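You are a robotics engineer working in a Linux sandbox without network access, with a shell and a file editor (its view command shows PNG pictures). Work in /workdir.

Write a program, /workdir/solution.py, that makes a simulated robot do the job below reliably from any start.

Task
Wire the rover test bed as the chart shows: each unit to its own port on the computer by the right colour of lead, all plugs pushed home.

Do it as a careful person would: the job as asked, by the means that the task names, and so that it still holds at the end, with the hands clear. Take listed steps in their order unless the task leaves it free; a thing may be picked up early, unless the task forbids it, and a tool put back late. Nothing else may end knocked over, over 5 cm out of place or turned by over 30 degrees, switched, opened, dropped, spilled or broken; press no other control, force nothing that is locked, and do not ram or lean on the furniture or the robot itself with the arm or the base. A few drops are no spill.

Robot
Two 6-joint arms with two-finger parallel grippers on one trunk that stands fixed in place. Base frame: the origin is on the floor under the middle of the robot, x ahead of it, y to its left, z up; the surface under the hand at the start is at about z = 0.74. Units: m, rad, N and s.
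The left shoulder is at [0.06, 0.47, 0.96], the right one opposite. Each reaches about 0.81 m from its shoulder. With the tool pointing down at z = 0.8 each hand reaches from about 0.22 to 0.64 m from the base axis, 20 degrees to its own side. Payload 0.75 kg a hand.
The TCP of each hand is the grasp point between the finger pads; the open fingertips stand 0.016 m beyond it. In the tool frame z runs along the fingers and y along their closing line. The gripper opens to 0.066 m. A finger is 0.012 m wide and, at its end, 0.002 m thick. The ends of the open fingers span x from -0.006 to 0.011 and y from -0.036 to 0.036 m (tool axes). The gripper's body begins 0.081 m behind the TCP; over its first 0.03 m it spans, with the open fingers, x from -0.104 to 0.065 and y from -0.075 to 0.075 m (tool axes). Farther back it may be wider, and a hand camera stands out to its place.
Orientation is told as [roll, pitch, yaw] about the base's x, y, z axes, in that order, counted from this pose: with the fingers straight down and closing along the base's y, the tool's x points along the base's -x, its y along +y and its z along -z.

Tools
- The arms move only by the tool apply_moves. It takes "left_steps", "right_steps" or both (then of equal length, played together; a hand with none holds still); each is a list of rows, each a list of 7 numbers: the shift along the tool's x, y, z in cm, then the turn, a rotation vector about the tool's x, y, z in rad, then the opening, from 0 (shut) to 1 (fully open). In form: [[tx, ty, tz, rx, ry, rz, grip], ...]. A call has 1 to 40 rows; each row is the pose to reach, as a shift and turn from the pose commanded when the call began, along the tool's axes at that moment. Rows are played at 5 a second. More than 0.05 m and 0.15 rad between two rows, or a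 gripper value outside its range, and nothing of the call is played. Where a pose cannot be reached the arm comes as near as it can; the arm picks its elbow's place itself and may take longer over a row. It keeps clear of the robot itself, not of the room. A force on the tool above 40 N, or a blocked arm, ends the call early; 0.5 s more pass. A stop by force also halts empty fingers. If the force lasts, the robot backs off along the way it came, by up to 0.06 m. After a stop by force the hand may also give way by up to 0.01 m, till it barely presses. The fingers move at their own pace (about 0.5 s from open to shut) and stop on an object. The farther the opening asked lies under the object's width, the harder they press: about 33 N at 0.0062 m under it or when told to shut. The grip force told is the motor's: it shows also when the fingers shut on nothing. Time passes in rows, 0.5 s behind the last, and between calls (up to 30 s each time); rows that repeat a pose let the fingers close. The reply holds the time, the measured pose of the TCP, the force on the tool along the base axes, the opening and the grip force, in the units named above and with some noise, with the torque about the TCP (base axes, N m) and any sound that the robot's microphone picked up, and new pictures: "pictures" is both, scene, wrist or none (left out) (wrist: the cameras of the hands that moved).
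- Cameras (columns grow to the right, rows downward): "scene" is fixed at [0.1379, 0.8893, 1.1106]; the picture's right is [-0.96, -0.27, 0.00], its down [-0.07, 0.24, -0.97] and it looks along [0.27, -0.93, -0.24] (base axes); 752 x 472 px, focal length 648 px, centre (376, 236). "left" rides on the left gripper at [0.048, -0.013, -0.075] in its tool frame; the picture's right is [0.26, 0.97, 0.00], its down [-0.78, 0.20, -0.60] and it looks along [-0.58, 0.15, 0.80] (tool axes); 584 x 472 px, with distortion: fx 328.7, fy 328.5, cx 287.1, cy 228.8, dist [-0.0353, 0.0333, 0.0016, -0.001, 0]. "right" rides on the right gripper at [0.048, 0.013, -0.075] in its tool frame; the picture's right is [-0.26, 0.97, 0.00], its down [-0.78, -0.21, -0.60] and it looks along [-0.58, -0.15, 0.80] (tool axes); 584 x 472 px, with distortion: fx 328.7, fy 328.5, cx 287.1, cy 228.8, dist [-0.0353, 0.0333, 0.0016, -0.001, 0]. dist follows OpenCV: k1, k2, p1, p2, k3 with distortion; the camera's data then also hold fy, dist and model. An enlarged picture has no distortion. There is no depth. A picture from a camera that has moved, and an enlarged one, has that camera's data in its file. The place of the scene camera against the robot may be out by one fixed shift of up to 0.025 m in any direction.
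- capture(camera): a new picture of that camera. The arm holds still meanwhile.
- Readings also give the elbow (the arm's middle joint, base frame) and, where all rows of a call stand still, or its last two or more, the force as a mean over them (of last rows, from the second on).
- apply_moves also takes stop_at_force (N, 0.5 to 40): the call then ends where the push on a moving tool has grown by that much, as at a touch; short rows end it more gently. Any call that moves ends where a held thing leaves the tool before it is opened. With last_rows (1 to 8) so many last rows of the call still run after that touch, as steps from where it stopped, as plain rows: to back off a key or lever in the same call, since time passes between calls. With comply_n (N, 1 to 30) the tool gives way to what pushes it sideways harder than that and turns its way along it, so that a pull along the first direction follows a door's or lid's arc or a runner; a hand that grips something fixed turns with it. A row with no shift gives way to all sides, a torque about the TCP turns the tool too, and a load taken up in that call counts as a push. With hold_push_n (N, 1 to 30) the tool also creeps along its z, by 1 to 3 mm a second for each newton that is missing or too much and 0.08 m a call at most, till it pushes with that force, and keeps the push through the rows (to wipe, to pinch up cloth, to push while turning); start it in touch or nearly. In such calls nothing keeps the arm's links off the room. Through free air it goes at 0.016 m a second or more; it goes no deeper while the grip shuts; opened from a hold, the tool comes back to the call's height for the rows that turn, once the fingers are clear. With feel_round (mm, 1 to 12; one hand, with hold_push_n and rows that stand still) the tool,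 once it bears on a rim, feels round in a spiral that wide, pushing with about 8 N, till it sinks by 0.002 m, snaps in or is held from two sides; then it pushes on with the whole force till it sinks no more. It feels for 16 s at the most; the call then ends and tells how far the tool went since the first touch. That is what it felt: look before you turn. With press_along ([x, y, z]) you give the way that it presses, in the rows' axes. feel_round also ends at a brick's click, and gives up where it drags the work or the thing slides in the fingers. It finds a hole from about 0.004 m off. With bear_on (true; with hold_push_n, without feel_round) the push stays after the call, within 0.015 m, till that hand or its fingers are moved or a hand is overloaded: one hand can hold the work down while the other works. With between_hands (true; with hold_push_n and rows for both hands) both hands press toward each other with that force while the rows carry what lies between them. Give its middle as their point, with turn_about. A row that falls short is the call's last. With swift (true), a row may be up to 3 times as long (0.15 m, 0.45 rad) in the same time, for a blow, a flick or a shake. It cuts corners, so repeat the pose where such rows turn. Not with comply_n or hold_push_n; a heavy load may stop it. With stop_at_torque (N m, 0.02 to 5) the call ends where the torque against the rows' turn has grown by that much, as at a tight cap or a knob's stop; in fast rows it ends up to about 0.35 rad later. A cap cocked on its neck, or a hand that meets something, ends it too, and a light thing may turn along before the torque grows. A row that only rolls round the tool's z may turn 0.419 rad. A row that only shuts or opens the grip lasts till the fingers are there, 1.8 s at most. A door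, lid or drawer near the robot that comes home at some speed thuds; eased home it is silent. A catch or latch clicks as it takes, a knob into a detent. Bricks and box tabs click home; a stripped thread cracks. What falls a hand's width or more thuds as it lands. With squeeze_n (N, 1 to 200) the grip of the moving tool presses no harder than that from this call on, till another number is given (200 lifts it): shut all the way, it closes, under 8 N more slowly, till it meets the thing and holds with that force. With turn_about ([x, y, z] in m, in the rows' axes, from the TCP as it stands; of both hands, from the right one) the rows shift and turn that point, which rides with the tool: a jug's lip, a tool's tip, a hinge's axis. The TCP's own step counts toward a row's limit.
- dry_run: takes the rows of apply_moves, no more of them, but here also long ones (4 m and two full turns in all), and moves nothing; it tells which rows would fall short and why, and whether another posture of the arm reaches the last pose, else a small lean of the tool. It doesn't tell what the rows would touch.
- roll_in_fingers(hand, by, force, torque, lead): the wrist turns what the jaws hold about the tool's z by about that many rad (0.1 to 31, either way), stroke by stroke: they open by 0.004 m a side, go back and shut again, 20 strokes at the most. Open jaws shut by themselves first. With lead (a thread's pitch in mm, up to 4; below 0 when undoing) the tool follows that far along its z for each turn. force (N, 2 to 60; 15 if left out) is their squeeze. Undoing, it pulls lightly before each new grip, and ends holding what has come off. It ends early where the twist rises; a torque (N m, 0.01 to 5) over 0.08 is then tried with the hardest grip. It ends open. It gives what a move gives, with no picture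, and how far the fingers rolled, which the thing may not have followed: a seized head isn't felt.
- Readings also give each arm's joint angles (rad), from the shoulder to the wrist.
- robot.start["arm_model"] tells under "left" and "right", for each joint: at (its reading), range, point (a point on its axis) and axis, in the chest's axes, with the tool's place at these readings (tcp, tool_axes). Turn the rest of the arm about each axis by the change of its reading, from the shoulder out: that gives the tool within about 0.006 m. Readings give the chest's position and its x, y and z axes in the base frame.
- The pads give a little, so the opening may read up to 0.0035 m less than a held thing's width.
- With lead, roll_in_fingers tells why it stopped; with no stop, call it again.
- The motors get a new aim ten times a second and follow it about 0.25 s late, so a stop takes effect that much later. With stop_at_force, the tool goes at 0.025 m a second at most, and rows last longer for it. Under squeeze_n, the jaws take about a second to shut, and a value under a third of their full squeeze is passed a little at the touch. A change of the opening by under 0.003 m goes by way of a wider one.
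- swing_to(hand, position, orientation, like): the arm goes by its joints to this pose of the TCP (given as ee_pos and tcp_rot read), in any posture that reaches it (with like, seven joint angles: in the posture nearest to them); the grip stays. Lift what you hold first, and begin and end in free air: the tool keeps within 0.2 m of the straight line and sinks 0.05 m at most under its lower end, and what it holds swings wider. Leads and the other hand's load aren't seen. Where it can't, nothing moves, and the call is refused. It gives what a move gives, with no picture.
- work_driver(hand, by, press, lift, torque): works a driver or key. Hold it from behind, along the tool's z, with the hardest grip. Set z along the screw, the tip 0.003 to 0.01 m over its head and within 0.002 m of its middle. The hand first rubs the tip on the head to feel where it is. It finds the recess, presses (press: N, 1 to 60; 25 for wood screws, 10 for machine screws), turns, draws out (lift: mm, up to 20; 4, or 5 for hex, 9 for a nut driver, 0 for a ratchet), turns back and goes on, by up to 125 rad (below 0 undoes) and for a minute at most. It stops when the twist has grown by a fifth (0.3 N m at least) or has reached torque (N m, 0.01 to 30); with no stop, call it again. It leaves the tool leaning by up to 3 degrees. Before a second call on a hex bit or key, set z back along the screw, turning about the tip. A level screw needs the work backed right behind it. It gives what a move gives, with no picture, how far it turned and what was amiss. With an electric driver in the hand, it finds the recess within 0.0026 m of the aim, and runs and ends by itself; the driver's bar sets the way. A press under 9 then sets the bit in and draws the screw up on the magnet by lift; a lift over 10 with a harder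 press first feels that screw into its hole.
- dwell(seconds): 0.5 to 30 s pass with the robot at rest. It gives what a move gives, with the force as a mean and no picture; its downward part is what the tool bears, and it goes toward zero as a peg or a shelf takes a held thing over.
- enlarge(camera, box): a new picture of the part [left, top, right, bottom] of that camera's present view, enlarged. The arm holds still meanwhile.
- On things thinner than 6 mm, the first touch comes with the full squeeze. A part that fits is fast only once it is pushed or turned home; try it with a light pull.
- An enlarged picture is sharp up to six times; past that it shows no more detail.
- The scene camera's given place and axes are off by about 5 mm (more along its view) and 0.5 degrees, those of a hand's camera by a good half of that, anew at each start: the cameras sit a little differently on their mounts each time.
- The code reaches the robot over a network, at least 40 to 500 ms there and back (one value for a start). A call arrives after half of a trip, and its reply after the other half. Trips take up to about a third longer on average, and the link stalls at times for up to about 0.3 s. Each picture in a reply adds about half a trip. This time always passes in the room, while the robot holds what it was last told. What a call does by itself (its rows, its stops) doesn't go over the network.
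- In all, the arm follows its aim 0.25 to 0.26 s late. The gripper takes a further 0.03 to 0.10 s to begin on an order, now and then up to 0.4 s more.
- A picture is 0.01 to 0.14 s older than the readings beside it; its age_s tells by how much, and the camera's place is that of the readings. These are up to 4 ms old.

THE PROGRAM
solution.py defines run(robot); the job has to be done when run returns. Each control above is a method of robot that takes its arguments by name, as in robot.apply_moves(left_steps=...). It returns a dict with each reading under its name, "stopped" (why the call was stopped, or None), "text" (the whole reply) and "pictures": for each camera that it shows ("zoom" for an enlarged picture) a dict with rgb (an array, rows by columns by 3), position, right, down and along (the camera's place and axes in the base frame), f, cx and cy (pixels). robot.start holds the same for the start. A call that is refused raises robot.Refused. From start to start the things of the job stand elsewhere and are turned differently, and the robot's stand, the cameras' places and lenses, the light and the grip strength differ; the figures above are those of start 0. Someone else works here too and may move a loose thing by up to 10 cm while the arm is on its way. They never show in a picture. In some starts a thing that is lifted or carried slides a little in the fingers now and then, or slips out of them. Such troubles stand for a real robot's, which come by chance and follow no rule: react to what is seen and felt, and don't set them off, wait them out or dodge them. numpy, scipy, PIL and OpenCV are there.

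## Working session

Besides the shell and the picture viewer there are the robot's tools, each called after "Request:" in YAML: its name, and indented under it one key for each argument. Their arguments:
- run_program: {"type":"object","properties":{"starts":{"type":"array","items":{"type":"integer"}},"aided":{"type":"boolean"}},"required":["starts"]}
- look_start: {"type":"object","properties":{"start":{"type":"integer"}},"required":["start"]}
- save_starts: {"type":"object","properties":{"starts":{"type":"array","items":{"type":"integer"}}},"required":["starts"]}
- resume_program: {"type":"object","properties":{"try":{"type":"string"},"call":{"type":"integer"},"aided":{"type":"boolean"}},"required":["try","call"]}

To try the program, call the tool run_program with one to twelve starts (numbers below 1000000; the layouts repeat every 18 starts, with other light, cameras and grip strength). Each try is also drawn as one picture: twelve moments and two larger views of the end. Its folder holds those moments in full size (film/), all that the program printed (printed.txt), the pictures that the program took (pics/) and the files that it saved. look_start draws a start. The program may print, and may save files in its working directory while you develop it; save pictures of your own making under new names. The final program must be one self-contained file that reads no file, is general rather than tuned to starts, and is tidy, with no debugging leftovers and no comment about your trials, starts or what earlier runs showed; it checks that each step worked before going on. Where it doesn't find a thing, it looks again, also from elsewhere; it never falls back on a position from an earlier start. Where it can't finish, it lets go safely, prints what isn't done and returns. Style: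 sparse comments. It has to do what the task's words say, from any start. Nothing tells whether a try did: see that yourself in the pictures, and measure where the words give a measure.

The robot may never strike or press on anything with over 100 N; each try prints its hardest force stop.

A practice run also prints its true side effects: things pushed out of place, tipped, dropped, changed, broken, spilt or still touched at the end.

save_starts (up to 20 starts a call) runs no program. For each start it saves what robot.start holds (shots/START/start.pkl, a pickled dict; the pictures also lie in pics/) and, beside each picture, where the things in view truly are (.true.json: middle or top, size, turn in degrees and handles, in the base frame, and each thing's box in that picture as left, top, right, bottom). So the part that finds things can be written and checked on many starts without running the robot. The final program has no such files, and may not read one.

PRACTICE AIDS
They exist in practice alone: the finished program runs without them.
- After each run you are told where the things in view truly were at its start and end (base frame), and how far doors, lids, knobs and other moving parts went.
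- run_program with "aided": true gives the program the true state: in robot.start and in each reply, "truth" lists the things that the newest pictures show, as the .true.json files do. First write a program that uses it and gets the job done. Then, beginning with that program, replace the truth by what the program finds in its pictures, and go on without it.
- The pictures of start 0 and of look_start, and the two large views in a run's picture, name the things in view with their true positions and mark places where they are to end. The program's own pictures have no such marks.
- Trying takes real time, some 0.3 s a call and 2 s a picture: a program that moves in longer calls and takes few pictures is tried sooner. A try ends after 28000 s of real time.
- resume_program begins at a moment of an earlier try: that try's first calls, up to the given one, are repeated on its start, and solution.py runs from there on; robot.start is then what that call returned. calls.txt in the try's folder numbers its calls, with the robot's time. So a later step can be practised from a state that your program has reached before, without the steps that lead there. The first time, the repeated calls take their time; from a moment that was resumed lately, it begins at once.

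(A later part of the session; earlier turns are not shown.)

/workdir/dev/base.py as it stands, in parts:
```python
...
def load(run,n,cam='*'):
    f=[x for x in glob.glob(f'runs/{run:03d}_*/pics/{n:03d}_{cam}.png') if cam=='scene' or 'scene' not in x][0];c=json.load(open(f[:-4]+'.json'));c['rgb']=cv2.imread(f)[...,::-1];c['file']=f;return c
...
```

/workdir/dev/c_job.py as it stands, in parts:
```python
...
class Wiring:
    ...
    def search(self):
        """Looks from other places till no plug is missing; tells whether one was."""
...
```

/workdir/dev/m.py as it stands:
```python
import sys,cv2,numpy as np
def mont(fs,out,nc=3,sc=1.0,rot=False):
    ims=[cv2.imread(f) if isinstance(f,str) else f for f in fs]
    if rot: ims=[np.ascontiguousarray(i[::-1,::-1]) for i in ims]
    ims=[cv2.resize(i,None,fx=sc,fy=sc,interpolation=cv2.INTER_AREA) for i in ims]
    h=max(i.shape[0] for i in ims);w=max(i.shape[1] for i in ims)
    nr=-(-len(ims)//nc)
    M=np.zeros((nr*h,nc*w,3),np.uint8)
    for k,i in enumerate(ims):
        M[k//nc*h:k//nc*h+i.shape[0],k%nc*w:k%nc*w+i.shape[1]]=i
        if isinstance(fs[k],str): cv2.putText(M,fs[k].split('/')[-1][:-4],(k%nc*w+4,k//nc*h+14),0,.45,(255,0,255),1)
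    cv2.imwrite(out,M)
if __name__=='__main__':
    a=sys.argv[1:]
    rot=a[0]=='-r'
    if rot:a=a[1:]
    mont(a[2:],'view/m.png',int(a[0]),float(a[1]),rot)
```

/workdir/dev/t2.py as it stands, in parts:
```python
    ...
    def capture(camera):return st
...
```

```bash
cd /workdir; grep -n "plan green -23" runs/020_start35/log.txt | head -3; awk '/plan green -23/{c++} c>=1' runs/020_start35/log.txt | head -75 | cut -c1-170; echo ......; tail -n +$(grep -n "^#301" runs/020_start35/log.txt | cut -d: -f1) runs/020_start35/log.txt | head -32 | cut -c1-170
```

```text
225: plan green -23 right 0.00 lean 33 twist 0 (-23,-289,-38) None  
300: plan green -23 right 0.14 lean 27 twist 0 (-79,-9,18) None  
376: plan green -23 right 0.00 lean 33 twist 0 (-86,-16,42) None  
 plan green -23 right 0.00 lean 33 twist 0 (-23,-289,-38) None  
#106   bed right 1 105 0.90 [-0.6  1.6 -2.9] [0.3 0.4 0.7] 
   hover [-0.5  0.4 -0.3  1.8 -1.1  1.4]
   parting -6 [4.0, 4.0, 2.9, 0.6, 0.4]
#107   near [1.0] 103 [ 2.5 -1.4  1.8  1.5  0.1  0.1] [ -22.2 -291.     8.7    1.6   -0.7  -36.8]
   grip [1.4 0.1 0.3] 16.10 [-4.6 -2.1  3.2]
#108   caught [0 0 0]
   tow -23.00 (-117,-325,-83) 0.02
#109   held 92 0.84 [-13.6   0.1   1.2] [ 0.2 -1.1  0.8] 1.10
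#110   bed right 2 72 1.00 [7.1 0.9 0.5] [ 0.  -1.6  1. ] 
#111   held 86 0.78 [-13.6   0.1   1.2] [0.2 0.2 0.8] 1.09
#112   bed right 1 75 1.00 [1.1 0.9 0.1] [ 0.2 -0.3  0.2] 
   settled [-4.9 -0.8 -0.4  0.3  0.2 -0.3] [-4.1  0.5 -0.2] [ 0.9  1.   0.9 -0.6  1.   1.2]
   push 0 [-10.7   0.9   0.   -0.4   0.1  -0.2] [-13.9 -13.2   5.8] 
   push 1.50 [-11.1   0.7  -0.2  -0.2   0.2   0.2] [ 3.   8.3 -0.1] 
   push 4 [-10.    1.    0.1  -0.2  -0.1   0.3] [-10.9  -7.3   2.8] 
   push 7 [-9.2  1.2  0.  -0.5 -0.2  0.8] [-17.  -12.3   2. ] 
   NOSNAP
#113   held 86 0.77 [-13.5  -0.    1.1] [ 0.2 -1.8  0.7] 1.09
#114   bed right 1 85 1.00 [3.3 1.3 0. ] [ 0.1 -0.8  0.7] 
#115   held 87 0.78 [-13.7   0.1   1.1] [ 0.2 -0.1  0.6] 1.10
#116   bed right 1 68 0.99 [1.  0.7 0.4] [ 0.2 -0.3  0.1] 
   settled [-5.6 -1.6  0.7  0.1  0.4 -0.7] [-2.9  1.2  0.5] [ 0.9  1.   0.8 -0.5  1.1  1.1]
   push 0 [-9.7  1.5  0.3 -0.2  0.1  0. ] [-10.9 -11.6   4. ] 
   push 1.50 [-9.8  1.6  0.1 -0.3  0.3  0.2] [ 0.2  5.3 -1.1] 
   push 4 [-8.9  1.7 -0.  -0.2  0.1  0.2] [-1.3  4.8 -2.7] 
   push 7 [-8.5  1.9 -0.1 -0.3  0.   0.3] [-9.2 -0.6 -4.1] 
   NOSNAP
#117   held 89 0.79 [-13.7   0.1   1.2] [ 0.2 -2.3  0.5] 1.10
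#118   bed right 1 75 1.00 [ 2.4  1.  -0. ] [ 0.1 -0.6  0.5] 
#119   held 85 0.75 [-13.8   0.1   1.2] [ 0.2 -0.   0.5] 1.09
#120   bed right 1 62 1.00 [0.8 0.6 0.4] [ 0.2 -0.2  0.1] 
   settled [-5.4 -2.2  1.   0.1  0.1 -0.5] [-3.8  0.3  1.3] [ 0.9  1.   0.8 -0.4  1.1  1.1]
   push 0 [-9.2  1.5  1.3 -0.5  0.4  0.1] [-11.   -9.9   4.2] 
   push 1.50 [-8.8  1.4  1.  -0.4  0.2  0.2] [0.3 6.6 1. ] 
   push 4 [-7.8  1.6  0.8 -0.3 -0.2  0.3] [0.6 7.6 0.6] 
   push 7 [-6.8  2.3  0.9 -0.4 -0.2  0.4] [-23.1 -16.6   3.9] 
   NOSNAP
#121   held 84 0.74 [-13.7   0.1   1.2] [ 0.3 -0.2  0.4] 1.09
#122   bed right 1 72 0.97 [1.5 1.5 0.7] [-0.1 -0.5  0.9] 
#123   held 80 0.71 [-13.7   0.1   1.1] [0.2 0.1 0.4] 1.09
#124   bed right 1 71 1.00 [ 1.3 -0.2 -0.6] [ 0.3 -0.3 -0.3] 
   settled [-4.5 -2.6 -2.6  0.2  0.3 -0.8] [-5.   1.6 -2.2] [ 0.9  1.   0.8 -0.4  1.1  1.1]
   push 0 [-11.9   3.   -2.9  -0.1   0.6   0.1] [-13.9 -10.4   2.7] 
   push 1.50 [-12.7   2.7  -3.8   0.1   0.1   0.3] [ 5.  12.5 -4.8] 
   push 4 [-12.6   2.7  -3.   -0.3  -0.1   0.5] [-3.8  4.2 -5.1] 
   push 7 [-12.6   3.   -2.8  -0.3  -0.1   0.6] [-9.6  0.1 -3.6] 
   NOSNAP
#125   held 81 0.72 [-13.7   0.1   1.2] [ 0.2 -0.3  0.3] 1.08
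#126   bed right 1 84 0.99 [2.2 1.1 0.4] [ 0.2 -0.6  0.4] 
#127   held 83 0.73 [-13.8   0.1   1.3] [0.2 0.3 0.1] 1.09
#128   bed right 1 57 1.00 [0.4 0.1 0.1] [ 0.1 -0.1 -0.1] 
   settled [-3.9 -0.4  1.4  0.4  0.2 -0.7] [-2.6  1.3  1.2] [ 0.9  1.   0.8 -0.4  1.1  1.1]
   push 0 [-9.3  1.9  1.1  0.1  0.6 -0.2] [-16.5 -16.1   7.2] 
   push 1.50 [-8.5  1.7  1.1 -0.1  0.2  0. ] [-7.8 -2.3  6.5] 
   push 4 [-7.8  1.9  0.9 -0.2  0.   0.2] [-14.4  -7.5   4.4] 
   push 7 [-7.3  2.3  0.8 -0.3 -0.   0.4] [-19.8 -13.3   6. ] 
   NOSNAP
#129   held 83 0.73 [-13.8   0.1   1.2] [ 0.1 -0.4  0.2] 1.09
#130   bed right 1 75 1.00 [2.  1.1 0.1] [ 0.1 -0.5  0.4] 
#131   held 82 0.73 [-13.8   0.1   1.2] [0.1 0.1 0.2] 1.09
#132   bed right 1 65 1.00 [ 0.4  0.  -0.1] [ 0.  -0.1 -0. ] 
   settled [-4.1 -3.7 -0.6  0.4  0.3 -0.6] [-3.8  0.7  0.2] [ 0.9  1.   0.8 -0.4  1.1  1.1]
   push 0 [-9.7  1.2  0.5 -0.1  0.3  0.2] [-13.9 -11.9   3.8] 
   push 1.50 [-9.8  1.1  0.2  0.1  0.4  0.2] [ 2.9  9.6 -2.4] 
   push 4 [-9.3  1.4  0.2  0.1  0.3  0.3] [-1.8  5.9 -3.8] 
   push 7 [-7.9  1.6  0.1  0.1 -0.5  0.5] [-3.6  7.7 -3.9] 
   NOSNAP
 TROUBLE the green plug did not go into RADIO
#133   bed left 4 245 0.70 [-2.4  1.1  2.4] [-0.5 -0.   0.4] 
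#134   bed right 4 270 0.74 [-3.1  4.2 -1.8] [1.  1.2 0.2] 
 survey 646.10 g(-107,-305,-57) g(-79,-9,18) []
#135   bed left 2 100 0.88 [ 2.1 -0.1 -2.1] [ 0.1 -0.3 -0.4] 
#136   inspect BATTERY left 73 0.94 [-2.1  0.   0.1 -1.6  3.4 -1.1] 295
 order {'green': 24.0} g-9>-23:-1.0 g-305>-295:0.0 g-305>-23:18.3 g-9>-295:19.5
......
#301   near [1.0] 105 [ 0.9 -0.  -1.2  0.5  6.6  0.1] [-58.6 -17.4   6.   -1.9   8.3  27.7]
   grip [-0.6 -1.  -0.1] 15.80 [-5.7 -6.3  1.7]
#302   held 76 0.70 [-18.4   0.3   2.1] [-0.5 -1.   0.6] 1.06
#303   bed right 1 55 1.00 [0.1 0.4 0.1] [-0.  -0.1  0.2] 
#304   held 72 0.67 [-18.5   0.3   2.1] [-0.4 -0.2  0.3] 1.05
#305   bed right 1 77 1.00 [ 0.8 -0.3 -0.6] [-0.  -0.2  0. ] 
   settled [-5.9  0.7 -1.6  0.2 -0.5 -0.5] [-2.5  0.3 -0.2] [ 0.9  1.   1.  -0.5  1.   1.1]
   push 0 [-8.1  1.2  0.2 -0.1  0.2  0.2] [-10.5  -9.7   1.8] 
   push 1.50 [-7.4  0.9 -0.1 -0.2  0.1  0.3] [-7.9 -6.4  1.9] 
   push 4 [-7.   1.1 -0.1 -0.3 -0.   0.3] [-12.4  -9.1   1.5] 
   push 7 [-5.7  1.3 -0.2 -0.1 -0.1  0.5] [-10.9  -5.4   0. ] 
   NOSNAP
#306   held 76 0.70 [-18.2   0.2   1.9] [-0.4  0.3  0.4] 1.05
#307   bed right 1 66 1.00 [0.  0.5 0.1] [ 0.  -0.1  0.2] 
#308   held 74 0.69 [-18.4   0.3   2.1] [-0.3 -0.1  0.2] 1.05
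#309   bed right 1 71 1.00 [ 0.7 -0.3 -0.3] [ 0.  -0.1 -0. ] 
   settled [-4.1  0.  -0.1  0.2 -0.1 -0.2] [-1.5  0.2  0.1] [ 0.9  1.   0.9 -0.5  1.   1.1]
   push 0 [-8.1  0.6  0.   0.  -0.1  0. ] [ -8.4 -10.5   1.9] 
   push 1.50 [-7.4  1.2  0.  -0.2  0.3  0.2] [-11.7 -10.2   2.7] 
   push 4 [-5.7  0.9 -0.2 -0.4 -0.2  0.4] [-4.4  0.4  3.2] 
   push 7 [-4.2  1.3 -0.4 -0.8 -0.2  0.3] [-19.1 -13.9   2.1] 
   push 10 [-4.   1.6 -0.6 -0.9 -0.2  0.6] [-11.7  -2.6  -4.2] 
   push 13 [-0.1  1.6 -0.1 -0.2 -0.6  0.7] [-6.3  2.8 -7.4] snap
#310   bed left 4 212 0.73 [ 0.2 -0.3 -0.3] [-0. -0. -0.] 
#311   bed right 1 167 0.80 [-1.   1.4 -0.5] [ 0.4  0.4 -0. ] 
 survey 1432.40 []
#312   bed left 1 189 1.00 [-0.7 -0.4  0.8] [ 0.   0.  -0.1] 
#313   inspect POWER left 78 1.00 [-0.6  0.1  0.   0.3  1.4 -2.1] 23
#314   bed left 1 166 1.00 [0.  0.  0.2] [ 0. -0. -0.] 
#315   inspect RADIO left 78 0.99 [-0.4 -0.   0.   1.4  1.4 -0.2] -23
#316   bed left 1 151 1.00 [ 0.1 -0.5 -0.2] [ 0. -0.  0.] 
#317   inspect CAMERA left 73 0.96 [-0.5 -0.2 -0.2 -2.8  1.2 -1.6] 69
```

```bash
cd /workdir; cat dev/c_arm.py
```

```text
JOINTS = [0, 1, 3, 4, 5, 6]


class Chain:
    """Kinematics of one arm in the base frame."""

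    def __init__(self, model, chest):
        points = np.array(model["point"])[JOINTS] * 1000
        upper = points[2] - points[1]
        self.limits = np.array(model["range"])[JOINTS]
        mirror = -np.sign(model["axis"][0][2])
        self.signs = np.array([mirror, 1, 1, mirror, 1, mirror])
        self.shoulder = points[1] + chest
        self.upper, self.fore = np.linalg.norm(upper), np.linalg.norm(points[4] - points[2])
        self.hand = np.linalg.norm(np.array(model["tcp"]) * 1000 - points[4])
        self.bend = np.arctan2(upper @ np.cross(model["axis"][1], EZ), upper[2]) - model["at"][1]

    def forward(self, q):
        R, place, axes, points = np.eye(3), self.shoulder, [], []
        angles = q * self.signs + (0, self.bend, -self.bend, 0, 0, 0)
        for axis, angle, link in zip((-EZ, EY, EY, -EZ, EY, -EZ), angles, (0, self.upper, self.fore, 0, self.hand, 0)):
            axes.append(R @ axis)
            points.append(place)
            R = R @ cv2.Rodrigues(axis * angle)[0]
            place = place + link * R[:, 2]
        return pose(place, R), np.c_[np.cross(axes, place - points), axes].T * self.signs

    def solve(self, target):
        """The elbow-up postures for a pose, without regard to the joints' limits."""
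        x, y, z = apply(target, -self.hand * EZ) - self.shoulder
        cosine = (x * x + y * y + z * z - self.upper ** 2 - self.fore ** 2) / (2 * self.upper * self.fore)
        waist, elbow = np.arctan2(y, x), np.arccos(np.clip(cosine, -1, 1))
        shoulder = np.arctan2(np.hypot(x, y), z) - np.arctan2(np.sin(elbow), self.upper / self.fore + np.cos(elbow))
        R = pose(turn=-(shoulder + elbow) * EY) @ pose(turn=-waist * EZ) @ target
        wrists = [(-np.arctan2(s * R[1, 2], s * R[0, 2]), s * np.arccos(np.clip(R[2, 2], -1, 1)),
                   -np.arctan2(s * R[2, 1], -s * R[2, 0])) for s in (1, -1)]
        return [self.signs * (-waist, shoulder - self.bend, elbow + self.bend, *wrist) for wrist in wrists]

    def room(self, q):
        """How far a posture is from a joint's limit or from a stretched elbow."""
        left = np.minimum(q - self.limits[:, 0], self.limits[:, 1] - q) * (1, 1, 1, 0.25, 1, 0.25)
        return min(left.min(), (q[2] - self.bend - 0.2) / 3)

    def place(self, position, q):
        """Brings the tool to a position by the first three joints."""
        q = q.copy()
        for _ in range(8):
            T, J = self.forward(q)
            J = J[:3, :3]
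            q[:3] += np.linalg.solve(J.T @ J + 100 * np.eye(3), J.T @ (position - T[:3, 3]))
        return q


class Trouble(Exception):
    """A step did not work."""


class Arm:
    """One arm, moved in the bed frame.

    A Kalman filter holds the bed's pose, the joints' fixed errors and their passing slack. Each joint
    trails its aim by lag + band in the direction of its travel; both are learnt and made up for.
    """

    SLACK = np.array([0.15, 0.15, 0.2, 0.8, 0.5, 0.8]) * DEG
    STIFFNESS = np.array([70, 260, 190, 27, 72, 20]) * 1000.0  # N mm per rad
    STAND = (-300, -700, 0), (182, 700, 833)

    def __init__(self, robot, side):
        self.robot, self.side, self.sign = robot, side, 1 if side == "left" else -1
        self.chain = Chain(robot.start["arm_model"][side], np.array(robot.start["chest position"]) * 1000)
        self.heard = ""
        self.read(robot.start)
        self.aim, self.aim_q = self.chain.forward(self.q)[0], self.q.copy()
        self.opening, self.held, self.obstacles = FULL_OPENING, None, []
        picture = robot.start["pictures"][side]
        self.lens = View(picture)
        axes = Rotation.from_matrix(np.array([picture[key] for key in ("right", "down", "along")]).T).as_matrix()
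        self.mount = inverse(self.aim) @ pose(np.array(picture["position"]) * 1000, axes)
        self.bed, self.errors, self.slack = np.eye(4), np.zeros(6), np.zeros(6)
        self.doubt = np.diag(np.r_[40, 40, 8, 0.004, 0.004, 0.1, np.array([1, 1, 1, 2, 2, 2]) * DEG, self.SLACK] ** 2)
        self.friction = np.c_[np.zeros(6), (0.0055, 0.011, 0.007, 0.0025, 0.002, 0.0045)]
        self.friction_doubt = np.array([np.diag([0.01, 0.2 * band]) ** 2 for band in self.friction[:, 1]])

    def read(self, reply):
        self.reply = reply
        self.heard += str(reply.get("heard", ""))
        self.width = reply[self.side + "_grip_width"] * 1000
        self.force = np.array(reply[self.side + "_contact_force"])
        q = np.array(reply[self.side + "_joint angles"])[JOINTS]
        T, J = self.chain.forward(q)
        turn = Rotation.from_euler("xyz", reply[self.side + "_tcp_rot"]).as_matrix() @ DOWN
        error = np.r_[np.array(reply[self.side + "_ee_pos"]) * 1000 - T[:3, 3], rotvec(turn @ T[:3, :3].T)]
        W = weights(0.1, 0.1, 0.1, 0.002, 0.002, 0.002)
        self.q = q + np.linalg.solve(J.T @ W @ J + np.eye(6) / 0.0007 ** 2, J.T @ W @ error)

    def tool_at(self, q):
        return inverse(self.bed) @ self.chain.forward(q + self.errors + self.slack)[0]

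    @property
    def tool(self):
        return self.tool_at(self.q)

    @property
    def camera(self):
        return self.tool @ self.mount

    def joints_for(self, target, near):
        postures = [q - self.errors - self.slack for q in self.chain.solve(self.bed @ target)]
        return min((q for q in postures if self.chain.room(q) > 0.025), default=None,
                   key=lambda q: np.abs(q - near).sum() + 20 * np.abs(q[[3, 5]]).clip(2.3).sum())

    def clearance(self, tool, width, held=None):
        points = hand_points(width)
        if held is not None:
            points = np.vstack([points, apply(held, corners((-28, -8, -7), (8, 8, 7)))])
        points = apply(tool, points)
        gaps = [box_distance(apply(self.bed, points), *self.STAND).min()]
        if self.obstacles:
            gaps.append(box_distance(points[:, None], *np.swapaxes(self.obstacles, 0, 1)).min())
        return min(gaps)

    def strain(self, tool, width=PICK_OPENING):
        """The cost of working at a pose: 0 where it is easy, infinite where it is barred."""
        q = self.joints_for(tool, np.zeros(6))
        room = -1 if q is None else self.chain.room(q)
        if room < 0.045 or self.clearance(tool, width) < 1:
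            return np.inf
        return (max(0, 0.13 - room) / 0.06) ** 2 + (max(0, 0.4 - abs(q[4])) / 0.15) ** 2

    def bed_jacobian(self):
        T, J = self.chain.forward(self.q + self.errors + self.slack)
        J[:3] += np.cross(J[3:].T, self.bed[:3, 3] - T[:3, 3]).T
        J = -np.kron(np.eye(2), self.bed[:3, :3].T) @ J
        return np.c_[np.eye(6), J, J]

    def expect_bed(self):
        """The bed's pose in the camera frame and how firmly that is known."""
        H = self.bed_jacobian()
        return inverse(self.camera), np.linalg.inv(H @ self.doubt @ H.T + np.diag([0.1] * 3 + [1e-6] * 3))

    def learn_bed(self, fit):
        H = self.bed_jacobian()
        noise = np.linalg.inv(fit.information / 8 + 1e-9 * np.eye(6))
        gain = self.doubt @ H.T @ np.linalg.inv(H @ self.doubt @ H.T + noise)
        bed, errors, slack, step = self.bed, self.errors, self.slack, np.zeros(18)
        for _ in range(3):
            step = gain @ (offset(self.camera @ fit.pose) + H @ step)
            self.bed, self.errors, self.slack = moved(bed, step), errors + step[6:12], slack + step[12:]
        self.doubt -= gain @ H @ self.doubt

    def loosen(self, share):
        keep = np.r_[np.ones(12), 1 - share * np.ones(6)]
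        self.slack = self.slack * keep[12:]
        self.doubt = self.doubt * np.outer(keep, keep)
        self.doubt[12:, 12:] += np.diag((1 - keep[12:] ** 2) * self.SLACK ** 2)

    def learn_friction(self, travel, way, run):
        for j, P in enumerate(self.friction_doubt):
            P[0, 0] += (0.0002 + 0.004 * np.abs(travel)[:3].sum()) ** 2
            h = np.array([1, way[j]])
            miss = self.aim_q[j] - self.q[j] - h @ self.friction[j]
            if way[j] and (run[j] > 0.004 or travel[j] * way[j] > 0.0005 or miss * way[j] > 0):
                gain = P @ h / (h @ P @ h + (0.0015 + 0.02 * min(run[j], 0.1)) ** 2)
                self.friction[j] += gain * np.clip(miss, -0.03, 0.03)
                P -= np.outer(gain, h @ P)
        self.friction[:, 1] = np.clip(self.friction[:, 1], 0, 0.03)

    def play(self, aims):
        """Sends joint aims as rows; tells whether they all ran."""
        before, whole = self.q, True
        for first in range(0, len(aims), 40):
            poses = [self.chain.forward(q)[0] for q in aims[first:first + 40]]
            grip = self.opening / FULL_OPENING
            rows = [(offset(inverse(self.aim) @ T) / (10, 10, 10, 1, 1, 1)).tolist() + [grip] for T in poses]
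            try:
                reply = self.robot.apply_moves(**{self.side + "_steps": rows}, pictures="none")
            except self.robot.Refused as refusal:
                raise Trouble(f"a move was refused ({refusal})") from None
            self.read(reply)
            self.aim = poses[-1]
            if reply["stopped"] or "short by" in reply["text"]:
                trace("STOP", reply["stopped"], [l for l in reply["text"].split("\n") if "short by" in l])
                self.aim, self.friction[:, 0], whole = self.chain.forward(self.q)[0], 0, False
                self.friction_doubt[:, 0, 0] += 0.015 ** 2
                break
        self.aim_q = min(self.chain.solve(self.aim), key=lambda q: np.abs(wrap(q - self.q)).sum())
        self.aim_q = self.q + wrap(self.aim_q - self.q)
        travel = np.abs(self.q - before)
        self.loosen(1 - np.exp(-travel / 0.3 - travel.sum() / 2))
        return whole

    def follow(self, path, touching=False, load=0.0):
        """Runs along joint readings, aiming ahead of each joint by what its friction holds back."""
        lag, band = self.friction.T
        aims, before, way, run = [self.aim_q], self.q, np.zeros(6), np.zeros(6)
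        for last, q in zip([before] + path, path):
            now = np.where(np.abs(q - last) > 0.00025, np.sign(q - last), way)
            way, run = now, np.where(now == way, run, 0) + np.abs(q - last)
            aim = q + lag + way * band + load
            gap = offset(inverse(self.chain.forward(aims[-1])[0]) @ self.chain.forward(aim)[0])
            n = 1 + int(max(np.linalg.norm(gap[:3]) / 45, np.linalg.norm(gap[3:]) / 0.135))
            aims += list(np.linspace(aims[-1], aim, n + 1)[1:])
        if not self.play(aims[1:] + aims[-1:]):
            raise Trouble("the arm was stopped on its way")
        if not touching:
            self.learn_friction(self.q - before, way, run)

    def route(self, targets, pace):
        path, known = [self.q], self.errors + self.slack
        for target in targets:
            start, goal = path[-1], self.joints_for(target, path[-1])
            if goal is None:
                raise Trouble("a pose is out of reach")
            a, b = (self.chain.forward(q + known)[0][:3, 3] for q in (start, goal))
            n = 1 + int(max(np.linalg.norm(b - a) / pace, np.abs(goal - start).max() / 0.12))
            for t in np.arange(1, n + 1) / n:
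                path.append(self.chain.place(a + t * (b - a), start + t * (goal - start) + known) - known)
        return path[1:]

    def go(self, *targets, pace=8.0, touching=False):
        self.follow(self.route(targets, pace), touching)

    def press(self, target, point, force):
        """Aims past a pose in such a way that a point of the tool pushes along the bed's x and not sideways."""
        T, J = self.chain.forward(self.q)
        push = force * self.bed[:3, 0]
        torques = J.T @ np.r_[push, np.cross(T[:3, :3] @ point, push)]
        self.follow(self.route([target], 4), True, torques / self.STIFFNESS)

    def travel(self, target, pace=32.0, lifts=(0, 25, 60, 120)):
        """Goes to a pose by the first of these ways that keeps clear of the bed."""
        ends, load = (self.tool, target), (max(self.width, self.opening), self.held)
        wanted = min(10, *(self.clearance(T, *load) - 1 for T in ends))
        for lift in lifts:
            stops = [pose((-0.4 * lift, 0, lift)) @ T for T in ends if lift and T[2, 3] < 200]
            path = self.route([T for T in stops if self.joints_for(T, self.q) is not None] + [target], pace)
            if all(self.chain.room(q) > 0.01 and self.clearance(self.tool_at(q), *load) >= wanted for q in path):
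                return self.follow(path)
        raise Trouble("there is no clear way")

    def settle(self, target, point, within, tries):
        """Corrects till a point of the tool lies where the target puts it."""
        for _ in range(tries):
            if (np.abs(apply(self.tool, point) - apply(target, point)) < within).all():
                break
            self.go(target, pace=4)

    def set_opening(self, opening):
        self.opening = opening
        self.play([self.aim_q])

    def look(self, at=None, zoom=1.0):
        """A picture of the whole view, or enlarged about a point of the bed frame."""
        if at is None:
            view = View(self.robot.capture(camera=self.side)["pictures"][self.side])
        else:
            half = self.lens.size / zoom / 2
            middle = np.clip(self.lens.project(apply(inverse(self.camera), at)), half, self.lens.size - half)
            box = np.r_[middle - half, middle + half].round().astype(int).tolist()
            view = View(self.robot.enlarge(camera=self.side, box=box)["pictures"]["zoom"])
        return self.mask_fingers(view)

    def shows(self, points, tool):
        return self.mask_fingers(self.lens).shows(apply(inverse(tool @ self.mount), points)).all()

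    def mask_fingers(self, view):
        view.free[:] = 1
        for side, part in itertools.product((1, -1), (FINGER, KNUCKLE)):
            cover(view, view.free, apply(inverse(self.mount), on_finger(part, side, self.width)), 1.0)
        return view
```

```bash
cd /workdir; cat > dev/an20.py <<'E'
import pickle,numpy as np,sys,re
np.set_printoptions(precision=1,suppress=True,linewidth=220)
L=pickle.load(open(f'runs/{sys.argv[1]}/log.pkl','rb'))
P=[l.strip() for l in open(f'runs/{sys.argv[1]}/log.txt') if l.split()[:1]==['push']]
print(len(L),len(P))
for i in range(int(sys.argv[2]),int(sys.argv[3])):
    s,q,a,fr,f,t,J=L[i]
    print(i,P[i][:36].ljust(36),'q',q*1000,'err',(a-q)*1000,'lag',fr[:3,0]*1000,'band',fr[:3,1]*1000)
E
grep " push " runs/020_start35/log.txt | grep -n "\-10.7   0.9"; python3 dev/an20.py 020_start35 60 100
```

```text
52:   push 0 [-10.7   0.9   0.   -0.4   0.1  -0.2] [-13.9 -13.2   5.8] 
213 213
60 push 1.50 [-8.8  1.4  1.  -0.4  0.2  q [ 867.6 1059.7  777.4 -448.7 1126.  1077.1] err [-18.7 -37.   33.9 -13.9 -31.7  15. ] lag [ -0.9 -17.7  17.4] band [ 7.2 13.6  7.6]
61 push 4 [-7.8  1.6  0.8 -0.3 -0.2  0. q [ 867.6 1059.   782.1 -455.8 1117.1 1082.2] err [-29.5 -36.3  24.  -17.8 -27.5   8.2] lag [ -0.9 -17.7  17.4] band [ 7.2 13.6  7.6]
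62 push 7 [-6.8  2.3  0.9 -0.4 -0.2  0. q [ 867.3 1065.3  769.9 -455.8 1121.7 1077.1] err [-42.8 -13.4  10.7 -22.  -36.2   1.1] lag [ -0.9 -17.7  17.4] band [ 7.2 13.6  7.6]
63 push 0 [-11.9   3.   -2.9  -0.1   0. q [ 869.5 1063.1  780.  -437.8 1121.  1079.1] err [-21.6  -8.8   7.3  -7.  -22.6   1.3] lag [ -5.3 -22.7  16.4] band [ 7.2 13.8  7.5]
64 push 1.50 [-12.7   2.7  -3.8   0.1   q [ 871.4 1051.4  810.1 -449.9 1094.4 1091.1] err [-24.5 -38.4  16.5 -15.3 -13.1   9. ] lag [ -5.3 -22.7  16.4] band [ 7.2 13.8  7.5]
65 push 4 [-12.6   2.7  -3.   -0.3  -0. q [ 873.1 1052.8  806.  -456.2 1099.6 1089. ] err [-35.4 -43.9  15.9 -22.2 -24.4   9. ] lag [ -5.3 -22.7  16.4] band [ 7.2 13.8  7.5]
66 push 7 [-12.6   3.   -2.8  -0.3  -0. q [ 873.4 1053.3  804.2 -456.1 1100.6 1087.2] err [-48.2 -45.5  20.9 -27.7 -34.1  14. ] lag [ -5.3 -22.7  16.4] band [ 7.2 13.8  7.5]
67 push 0 [-9.3  1.9  1.1  0.1  0.6 -0. q [ 864.3 1057.7  777.8 -433.  1123.9 1070. ] err [-15.8  -0.4   5.8  -3.6 -25.6   1.3] lag [ -5.6 -21.7  20.6] band [ 7.2 13.9  7.6]
68 push 1.50 [-8.5  1.7  1.1 -0.1  0.2  q [ 865.2 1058.   779.7 -442.3 1120.8 1072. ] err [-21.1  -5.9  26.5 -11.6 -33.2  11.7] lag [ -5.6 -21.7  20.6] band [ 7.2 13.9  7.6]
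69 push 4 [-7.8  1.9  0.9 -0.2  0.   0. q [ 865.3 1060.6  776.3 -445.3 1120.5 1070.1] err [-32.5  -7.1   6.4 -19.1 -36.2   2. ] lag [ -5.6 -21.7  20.6] band [ 7.2 13.9  7.6]
70 push 7 [-7.3  2.3  0.8 -0.3 -0.   0. q [ 865.  1062.8  772.5 -445.3 1120.7 1065.1] err [-45.4  -8.4   1.9 -23.4 -40.9   4.3] lag [ -5.6 -21.7  20.6] band [ 7.2 13.9  7.6]
71 push 0 [-9.7  1.2  0.5 -0.1  0.3  0. q [ 863.1 1053.8  786.8 -431.2 1118.9 1064.9] err [-19.7  -3.    7.3   2.3 -15.9   2. ] lag [ -6.1 -19.9  16.9] band [ 7.3 14.   7.7]
72 push 1.50 [-9.8  1.1  0.2  0.1  0.4  q [ 862.4 1052.1  790.8 -429.1 1114.8 1064.8] err [-22.9 -35.5  28.1 -17.4 -24.1  15.4] lag [ -6.1 -19.9  16.9] band [ 7.3 14.   7.7]
73 push 4 [-9.3  1.4  0.2  0.1  0.3  0. q [ 862.4 1053.5  788.8 -431.1 1113.9 1064.9] err [-32.9 -38.7  28.2 -26.8 -29.1  15.1] lag [ -6.1 -19.9  16.9] band [ 7.3 14.   7.7]
74 push 7 [-7.9  1.6  0.1  0.1 -0.5  0. q [ 863.8 1051.   799.3 -447.1 1098.3 1073. ] err [-47.3 -35.9  10.7 -23.4 -18.4   4.9] lag [ -6.1 -19.9  16.9] band [ 7.3 14.   7.7]
75 push 0 [-8.5  1.4 -0.2 -0.3  0.4 -0. q [ 858.3 1073.4  738.6 -394.2 1164.5 1046.9] err [ -9.1 -16.   25.1  -9.  -29.2   2.6] lag [  3.4 -23.9  18.5] band [ 7.3 13.9  7.5]
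76 push 1.50 [-8.8  1.1 -0.4 -0.3  0.3  q [ 858.4 1069.2  748.7 -396.2 1157.1 1047.1] err [-14.5 -42.1  31.9 -14.4 -30.9  11.8] lag [  3.4 -23.9  18.5] band [ 7.3 13.9  7.5]
77 push 4 [-8.5  1.6 -0.3 -0.3  0.3 -0. q [ 858.7 1071.6  743.7 -396.4 1158.9 1046.9] err [-24.4 -46.8  35.9 -25.4 -39.3  12.2] lag [  3.4 -23.9  18.5] band [ 7.3 13.9  7.5]
78 push 7 [-7.7  1.9 -0.3 -0.4 -0.   0. q [ 859.  1071.8  745.  -401.3 1154.1 1046.8] err [-37.  -47.6  29.2 -33.4 -40.3  10.6] lag [  3.4 -23.9  18.5] band [ 7.3 13.9  7.5]
79 push 0 [-9.2  1.7  1.2  0.3  0.3  0. q [ 846.4 1078.9  713.7 -346.  1186.7  998. ] err [-12.5   3.5  -5.   -0.4  -4.   -2.5] lag [ -1.5 -22.2  20. ] band [ 7.2 14.   7.5]
80 push 1.50 [-8.5  1.5  1.1 -0.2  0.1  q [ 847.9 1087.3  698.  -353.  1198.9  997.1] err [-18.4 -10.6  18.7  -9.4 -24.1   9.9] lag [ -1.5 -22.2  20. ] band [ 7.2 14.   7.5]
81 push 4 [-8.2  1.7  1.2 -0.1  0.   0. q [ 847.9 1086.7  699.7 -354.1 1195.9  997. ] err [-29.1  -8.4  23.6 -18.6 -28.3   7.4] lag [ -1.5 -22.2  20. ] band [ 7.2 14.   7.5]
82 push 7 [-6.7  2.1  0.9 -0.1 -0.1  0. q [ 847.  1092.4  690.4 -355.8 1196.7  993.2] err [-40.6 -14.5  12.1 -21.5 -35.    0.9] lag [ -1.5 -22.2  20. ] band [ 7.2 14.   7.5]
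83 push 0 [-9.   1.7  0.6 -0.1  0.4 -0. q [ 846.3 1093.9  684.  -342.1 1211.   994.9] err [-12.5  -6.    9.8   2.9 -17.6  -6.7] lag [ -0.3 -17.9  12.9] band [ 7.2 14.   7.5]
84 push 1.50 [-8.7  1.7  0.4 -0.2  0.3  q [ 846.1 1091.2  691.  -344.  1203.9  986.1] err [-17.  -36.1  24.3 -10.9 -21.6   4.4] lag [ -0.3 -17.9  12.9] band [ 7.2 14.   7.5]
85 push 4 [-8.5  1.6  0.4 -0.2  0.2  0. q [ 846.2 1091.3  691.3 -346.  1203.1  990. ] err [-27.4 -36.4  19.1 -19.6 -25.9   7.8] lag [ -0.3 -17.9  12.9] band [ 7.2 14.   7.5]
86 push 7 [-7.1  1.8  0.3 -0.2 -0.2  0. q [ 846.  1092.   692.2 -351.3 1196.6  989.9] err [-39.3 -37.8  12.9 -27.1 -25.5   6.5] lag [ -0.3 -17.9  12.9] band [ 7.2 14.   7.5]
87 push 0 [-8.7  1.4 -0.1  0.   0.1  0. q [ 842.5 1092.5  687.8 -332.  1206.   982.9] err [-12.6   2.1  -0.6   0.6 -10.3  -4.7] lag [ -0.5 -20.3  19.1] band [ 7.2 14.1  7.5]
88 push 1.50 [-8.3  1.8 -0.2 -0.2  0.2  q [ 842.2 1100.   672.3 -330.2 1216.4  975.9] err [-17.3  -9.2  19.3 -12.3 -30.7   3.8] lag [ -0.5 -20.3  19.1] band [ 7.2 14.1  7.5]
89 push 4 [-7.3  1.5 -0.4 -0.1 -0.1  0. q [ 842.4 1098.2  678.9 -337.1 1207.8  981.2] err [-27.9 -35.2  21.5 -15.9 -26.8   5.5] lag [ -0.5 -20.3  19.1] band [ 7.2 14.1  7.5]
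90 push 7 [-6.1  2.1 -0.  -0.1 -0.4  0. q [ 842.2 1101.9  671.5 -339.4 1208.1  979. ] err [-40.8  -8.1   2.1 -17.7 -27.1  -4.5] lag [ -0.5 -20.3  19.1] band [ 7.2 14.1  7.5]
91 push 0 [-6.8  0.8  0.   0.3  0.1 -0. q [ 411.4  523.5 1836.6 -485.4  486.5  837.9] err [-10.2   8.2  -6.8  -9.1  -3.4  -2.1] lag [-1.2 -7.6  3.2] band [ 7.1 14.   7.6]
92 push 1.50 [-5.4  1.2  0.1  0.1  0.1  q [ 411.3  526.8 1830.7 -485.3  489.1  832.9] err [-11.6   6.7  -8.6 -15.3  -8.2  -2.2] lag [-1.2 -7.6  3.2] band [ 7.1 14.   7.6]
93 push 4 [-4.4  1.2  0.4 -0.2  0.3 -0. q [ 412.   529.8 1822.3 -483.1  499.3  828.9] err [-14.3   5.  -11.2 -10.7 -22.6  -4.2] lag [-1.2 -7.6  3.2] band [ 7.1 14.   7.6]
94 push 7 [-0.5  1.5  0.3 -0.1 -0.3  0. q [ 408.5  536.3 1815.1 -489.1  489.9  823.8] err [-12.4  -1.2 -14.3  -7.5 -22.8  -3.7] lag [-1.2 -7.6  3.2] band [ 7.1 14.   7.6]
95 push 0 [-9.1  1.5  0.9 -0.5  0.3  0. q [ 871.  1032.4  832.7 -471.  1079.9 1101. ] err [-10.4  -5.8  12.1   2.1 -23.8   3.9] lag [  2.9 -19.2  12.9] band [ 7.  14.1  7.6]
96 push 1.50 [-8.7  1.3  0.8 -0.5  0.2  q [ 870.6 1032.4  834.  -473.  1077.3 1101.1] err [-14.3 -38.2  31.4 -11.7 -31.   15.6] lag [  2.9 -19.2  12.9] band [ 7.  14.1  7.6]
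97 push 4 [-8.1  1.5  0.6 -0.4  0.   0. q [ 870.2 1031.3  838.2 -476.1 1070.2 1101. ] err [-24.  -37.1  21.4 -18.8 -28.1  13.9] lag [  2.9 -19.2  12.9] band [ 7.  14.1  7.6]
98 push 7 [-6.7  1.5  0.6 -0.4 -0.2  0. q [ 869.5 1033.8  834.9 -479.9 1068.6 1101.1] err [-35.6 -10.9  17.  -19.7 -31.5  11.3] lag [  2.9 -19.2  12.9] band [ 7.  14.1  7.6]
99 push 0 [-8.8  0.6  0.6 -0.1  0.3 -0. q [ 869.4 1026.1  845.8 -470.8 1069.7 1110. ] err [ -8.    0.9  -2.4   2.4 -12.1  -2.5] lag [  3.1 -17.9  10.3] band [ 7.  14.1  7.6]
```

```bash
cd /workdir; python3 dev/m.py 2 1.3 runs/020_start35/dbg/123.jpg runs/020_start35/dbg/124.jpg runs/020_start35/dbg/134.jpg runs/020_start35/film/09*.png; ls runs/020_start35/film
```

```text
00_0s.png
01_54s.png
02_100s.png
03_145s.png
04_232s.png
05_359s.png
06_551s.png
07_717s.png
08_890s.png
09_1040s.png
10_1281s.png
11_1543s.png
```

View /workdir/view/m.png

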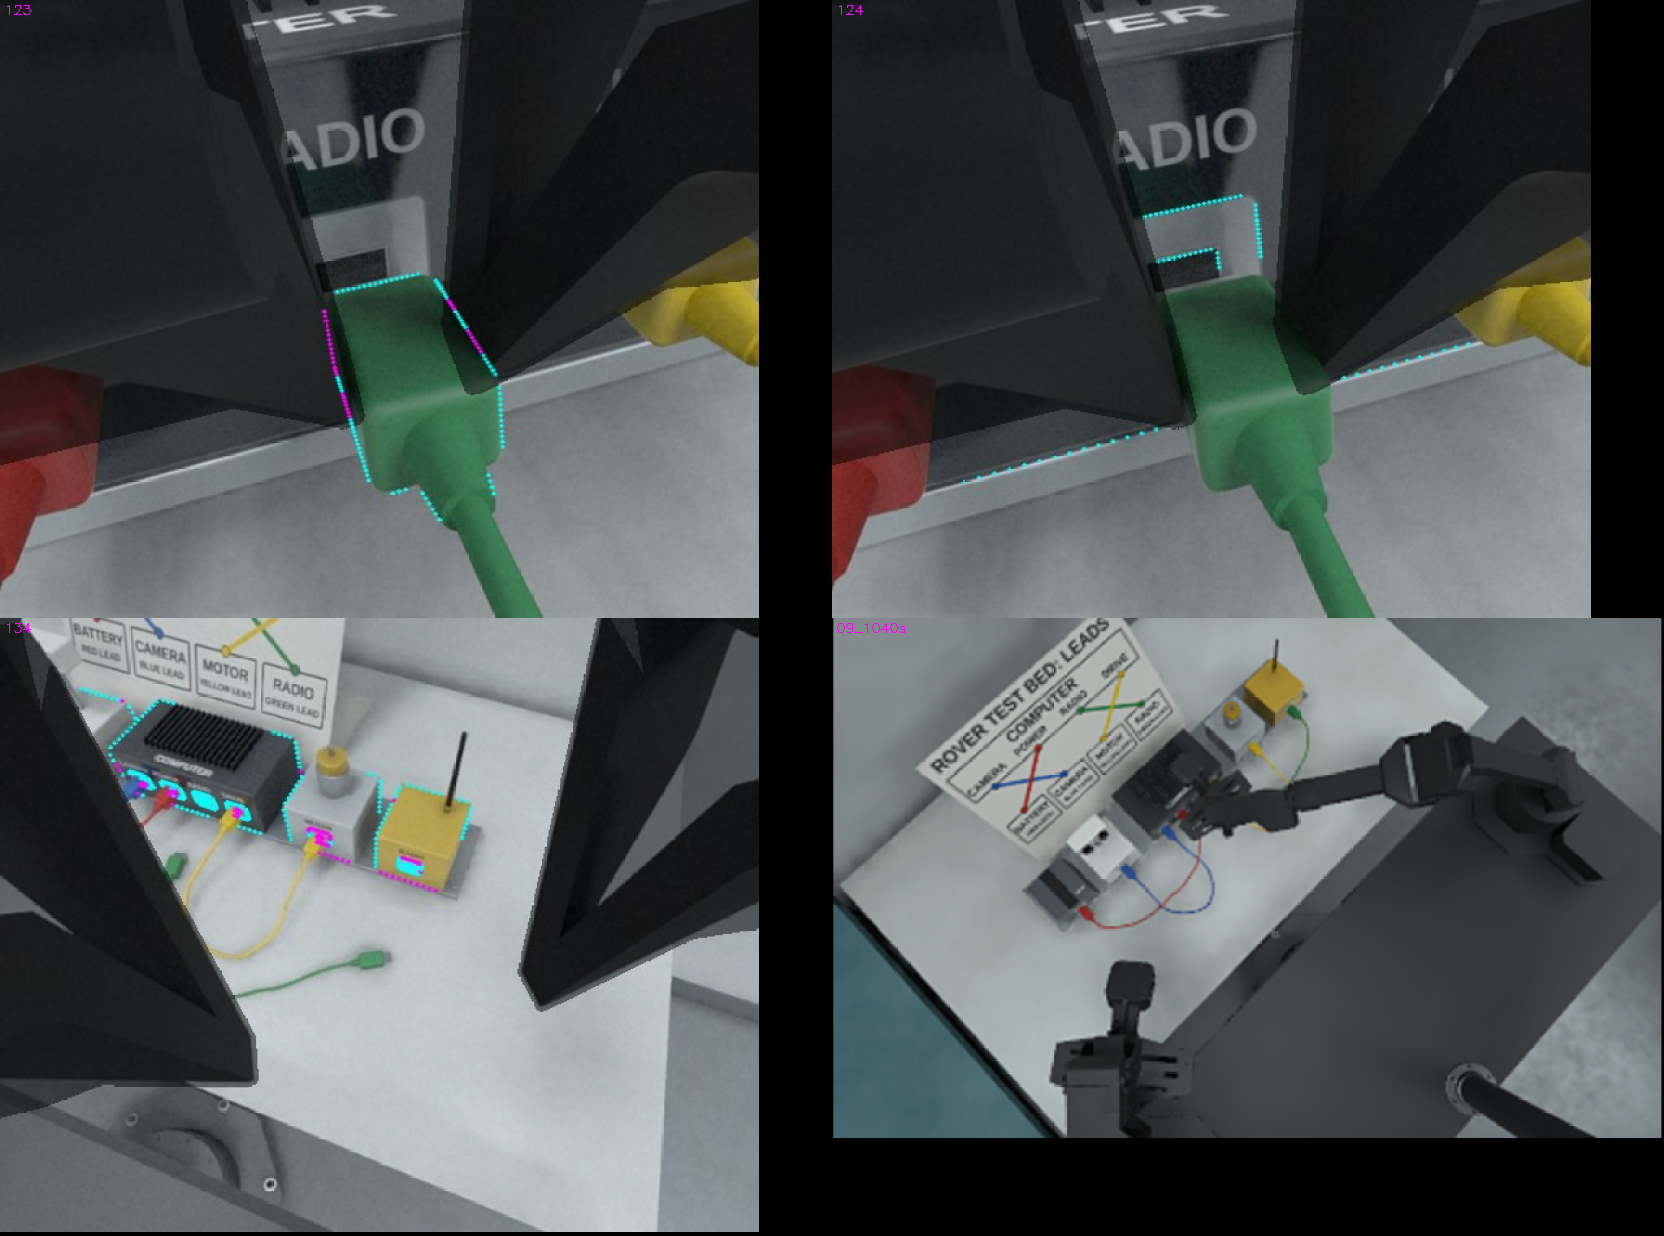

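```bash
cd /workdir; grep -n "" runs/020_start35/calls.txt | awk -F'[ :]+' '1' | sed -n '1,3p' | cut -c1-200; python3 - <<'E'
import re
L=[l.strip() for l in open('runs/020_start35/calls.txt')]
for l in L:
    m=re.search(r'([\d.]+) s',l)
    if m and 575<float(m.group(1))<625: print(l[:70])
E
```

```text
1:1 1.9 s apply_moves
2:2 4.3 s apply_moves
3:3 6.5 s apply_moves
386 575.4 s apply_moves
387 575.7 s enlarge
388 577.7 s apply_moves
389 578.0 s enlarge
390 579.5 s apply_moves
391 580.6 s apply_moves
392 581.8 s apply_moves
393 583.0 s apply_moves
394 584.1 s apply_moves
395 585.3 s apply_moves
396 586.7 s apply_moves
397 588.1 s apply_moves
398 589.5 s apply_moves
399 590.8 s apply_moves
400 592.0 s apply_moves
401 594.0 s apply_moves
402 595.6 s apply_moves
403 595.9 s enlarge
404 597.8 s apply_moves
405 598.0 s enlarge
406 599.6 s apply_moves
407 600.8 s apply_moves
408 602.0 s apply_moves
409 603.1 s apply_moves
410 604.3 s apply_moves
411 605.5 s apply_moves
412 606.9 s apply_moves
413 608.1 s apply_moves
414 609.2 s apply_moves
415 610.5 s apply_moves
416 611.8 s apply_moves
417 613.4 s apply_moves
418 615.0 s apply_moves
419 615.3 s enlarge
420 617.2 s apply_moves
421 617.5 s enlarge
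422 619.0 s apply_moves
423 620.2 s apply_moves
424 621.3 s apply_moves
425 622.5 s apply_moves
426 623.7 s apply_moves
427 624.8 s apply_moves
```

```bash
cd /workdir; cp solution.py dev/old020.py; cat > solution.py <<'E'
import numpy as np
def run(robot):
    s = robot.start
    print({k: v for k, v in s.items() if k.startswith("right_")})
    for cam in ("scene", "right", "left"):
        r = robot.capture(camera=cam)
        if cam == "right": print(r.get("truth"))
    p = robot.capture(camera="left")["pictures"]["left"]
    for cam in ("scene", "left"):
        p = robot.capture(camera=cam)["pictures"][cam]
        d = np.array(s["right_ee_pos"]) - p["position"]
        u = p["cx"] + p["f"] * d @ p["right"] / (d @ p["along"]); v = p["cy"] + p["f"] * d @ p["down"] / (d @ p["along"])
        for h in (50, 130):
            try: robot.enlarge(camera=cam, box=[int(max(0,u - h)), int(max(0,v - h*.8)), int(u + h), int(v + h*.8)])
            except Exception as e: print(e)
E
```

```text
(no output)
```

Request:
resume_program:
  try: "020_start35"
  call: 399
  aided: true

```text
start 35: the program ran to its end; ended at 595 s after 10 calls; force stops 0; side effects: tb green lead a is still touched; picture: runs/021_start35/film.png
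truly, at the start (base frame, m): blue lead middle [0.32, -0.132, 0.743]; blue plug middle [0.412, -0.054, 0.747], turned -82.0 degrees; blue plug middle [0.431, -0.183, 0.747], turned -82.0 degrees; red lead middle [0.388, 0.199, 0.743]; red plug middle [0.506, 0.211, 0.747], turned -117.0 degrees; red plug middle [0.448, 0.095, 0.747], turned -118.0 degrees; green lead middle [0.381, -0.29, 0.743]; green plug middle [0.5, -0.3, 0.747], turned -128.0 degrees; green plug middle [0.421, -0.402, 0.747], turned -128.0 degrees; yellow lead middle [0.319, 0.096, 0.744]; yellow plug middle [0.413, 0.171, 0.747], turned -84.0 degrees; yellow plug middle [0.425, 0.041, 0.747], turned -85.0 degrees; wiring chart middle [0.76, 0.063, 0.873], turned -90.0 degrees
truly, at the end (base frame, m): blue lead middle [0.424, 0.103, 0.756]; blue plug middle [0.522, 0.16, 0.779], turned -90.0 degrees; blue plug middle [0.522, 0.049, 0.78], turned -90.0 degrees; red lead middle [0.447, 0.139, 0.769]; red plug middle [0.52, 0.275, 0.78], turned -90.0 degrees; red plug middle [0.521, 0.003, 0.78], turned -91.0 degrees; green lead middle [0.401, -0.145, 0.754]; green plug middle [0.512, -0.04, 0.778], turned -91.0 degrees; green plug middle [0.42, -0.316, 0.747], turned -160.0 degrees; yellow lead middle [0.422, -0.141, 0.76]; yellow plug middle [0.52, -0.089, 0.78], turned -91.0 degrees; yellow plug middle [0.52, -0.2, 0.78], turned -91.0 degrees; wiring chart middle [0.76, 0.063, 0.873], turned -90.0 degrees
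{'right_ee_pos': [0.5179, -0.0453, 0.7926], 'right_tcp_rot': [-0.082, -0.454, -0.024], 'right_contact_force': [-9.1, 0.2, -3.2], 'right_wrist_torque': [-0.06, 0.15, -0.02], 'right_grip_width': 0.0158, 'right_finger_force': 28.1, 'right_joint angles': [0.874, 1.054, 0.0, 0.805, -0.456, 1.101, 1.087], 'right_elbow': [0.246, -0.247, 1.056]}
[{'name': 'blue lead', 'centre': [0.424, 0.103, 0.756], 'corners': [[0.388, 0.141, 0.742], [0.38, 0.064, 0.749], [0.499, 0.049, 0.78], [0.499, 0.16, 0.779]], 'top_z': 0.78}, {'name': 'blue plug', 'centre': [0.522, 0.16, 0.779], 'size': [0.017, 0.014, 0.051], 'yaw': -90.0, 'tilt': 92, 'foot_top_z': [0.771, 0.787]}, {'name': 'blue plug', 'centre': [0.522, 0.049, 0.78], 'size': [0.017, 0.014, 0.051], 'yaw': -90.0, 'tilt': 90, 'foot_top_z': [0.773, 0.787]}, {'name': 'red lead', 'centre': [0.447, 0.139, 0.769], 'corners': [[0.467, 0.265, 0.775], [0.461, 0.02, 0.775], [0.499, 0.003, 0.78], [0.498, 0.275, 0.78]], 'top_z': 0.78}, {'name': 'red plug', 'centre': [0.52, 0.275, 0.78], 'size': [0.017, 0.014, 0.048], 'yaw': -90.0, 'tilt': 89, 'foot_top_z': [0.773, 0.787]}, {'name': 'red plug', 'centre': [0.521, 0.003, 0.78], 'size': [0.017, 0.014, 0.048], 'yaw': -91.0, 'tilt': 90, 'foot_top_z': [0.773, 0.787]}, {'name': 'green lead', 'centre': [0.401, -0.145, 0.753], 'corners': [[0.413, -0.296, 0.747], [0.413, -0.296, 0.747], [0.49, -0.04, 0.778], [0.417, -0.058, 0.764]], 'top_z': 0.778}, {'name': 'green plug', 'centre': [0.512, -0.041, 0.778], 'size': [0.017, 0.014, 0.047], 'yaw': -91.0, 'tilt': 88, 'foot_top_z': [0.77, 0.786]}, {'name': 'green plug', 'centre': [0.42, -0.316, 0.747], 'size': [0.017, 0.014, 0.047], 'yaw': -160.0, 'tilt': 90, 'foot_top_z': [0.74, 0.754]}, {'name': 'yellow lead', 'centre': [0.422, -0.141, 0.76], 'corners': [[0.383, -0.099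, 0.748], [0.378, -0.178, 0.746], [0.499, -0.199, 0.78], [0.498, -0.088, 0.78]], 'top_z': 0.78}, {'name': 'yellow plug', 'centre': [0.52, -0.089, 0.78], 'size': [0.017, 0.014, 0.048], 'yaw': -91.0, 'tilt': 90, 'foot_top_z': [0.772, 0.787]}, {'name': 'yellow plug', 'centre': [0.52, -0.2, 0.78], 'size': [0.017, 0.014, 0.048], 'yaw': -91.0, 'tilt': 90, 'foot_top_z': [0.773, 0.787]}, {'name': 'wiring chart', 'centre': [0.76, 0.063, 0.873], 'size': [0.42, 0.193, 0.265], 'yaw': -90.0, 'tilt': 0, 'foot_top_z': [0.74, 1.005]}]
```

```bash
cd /workdir; cp dev/old020.py solution.py; ls runs | tail -2; ls runs/021*/pics | tail
```

```text
020_start62
021_start35
453_zoom.json
453_zoom.png
454_zoom.json
454_zoom.png
455_left.json
455_left.png
456_zoom.json
456_zoom.png
457_zoom.json
457_zoom.png
```

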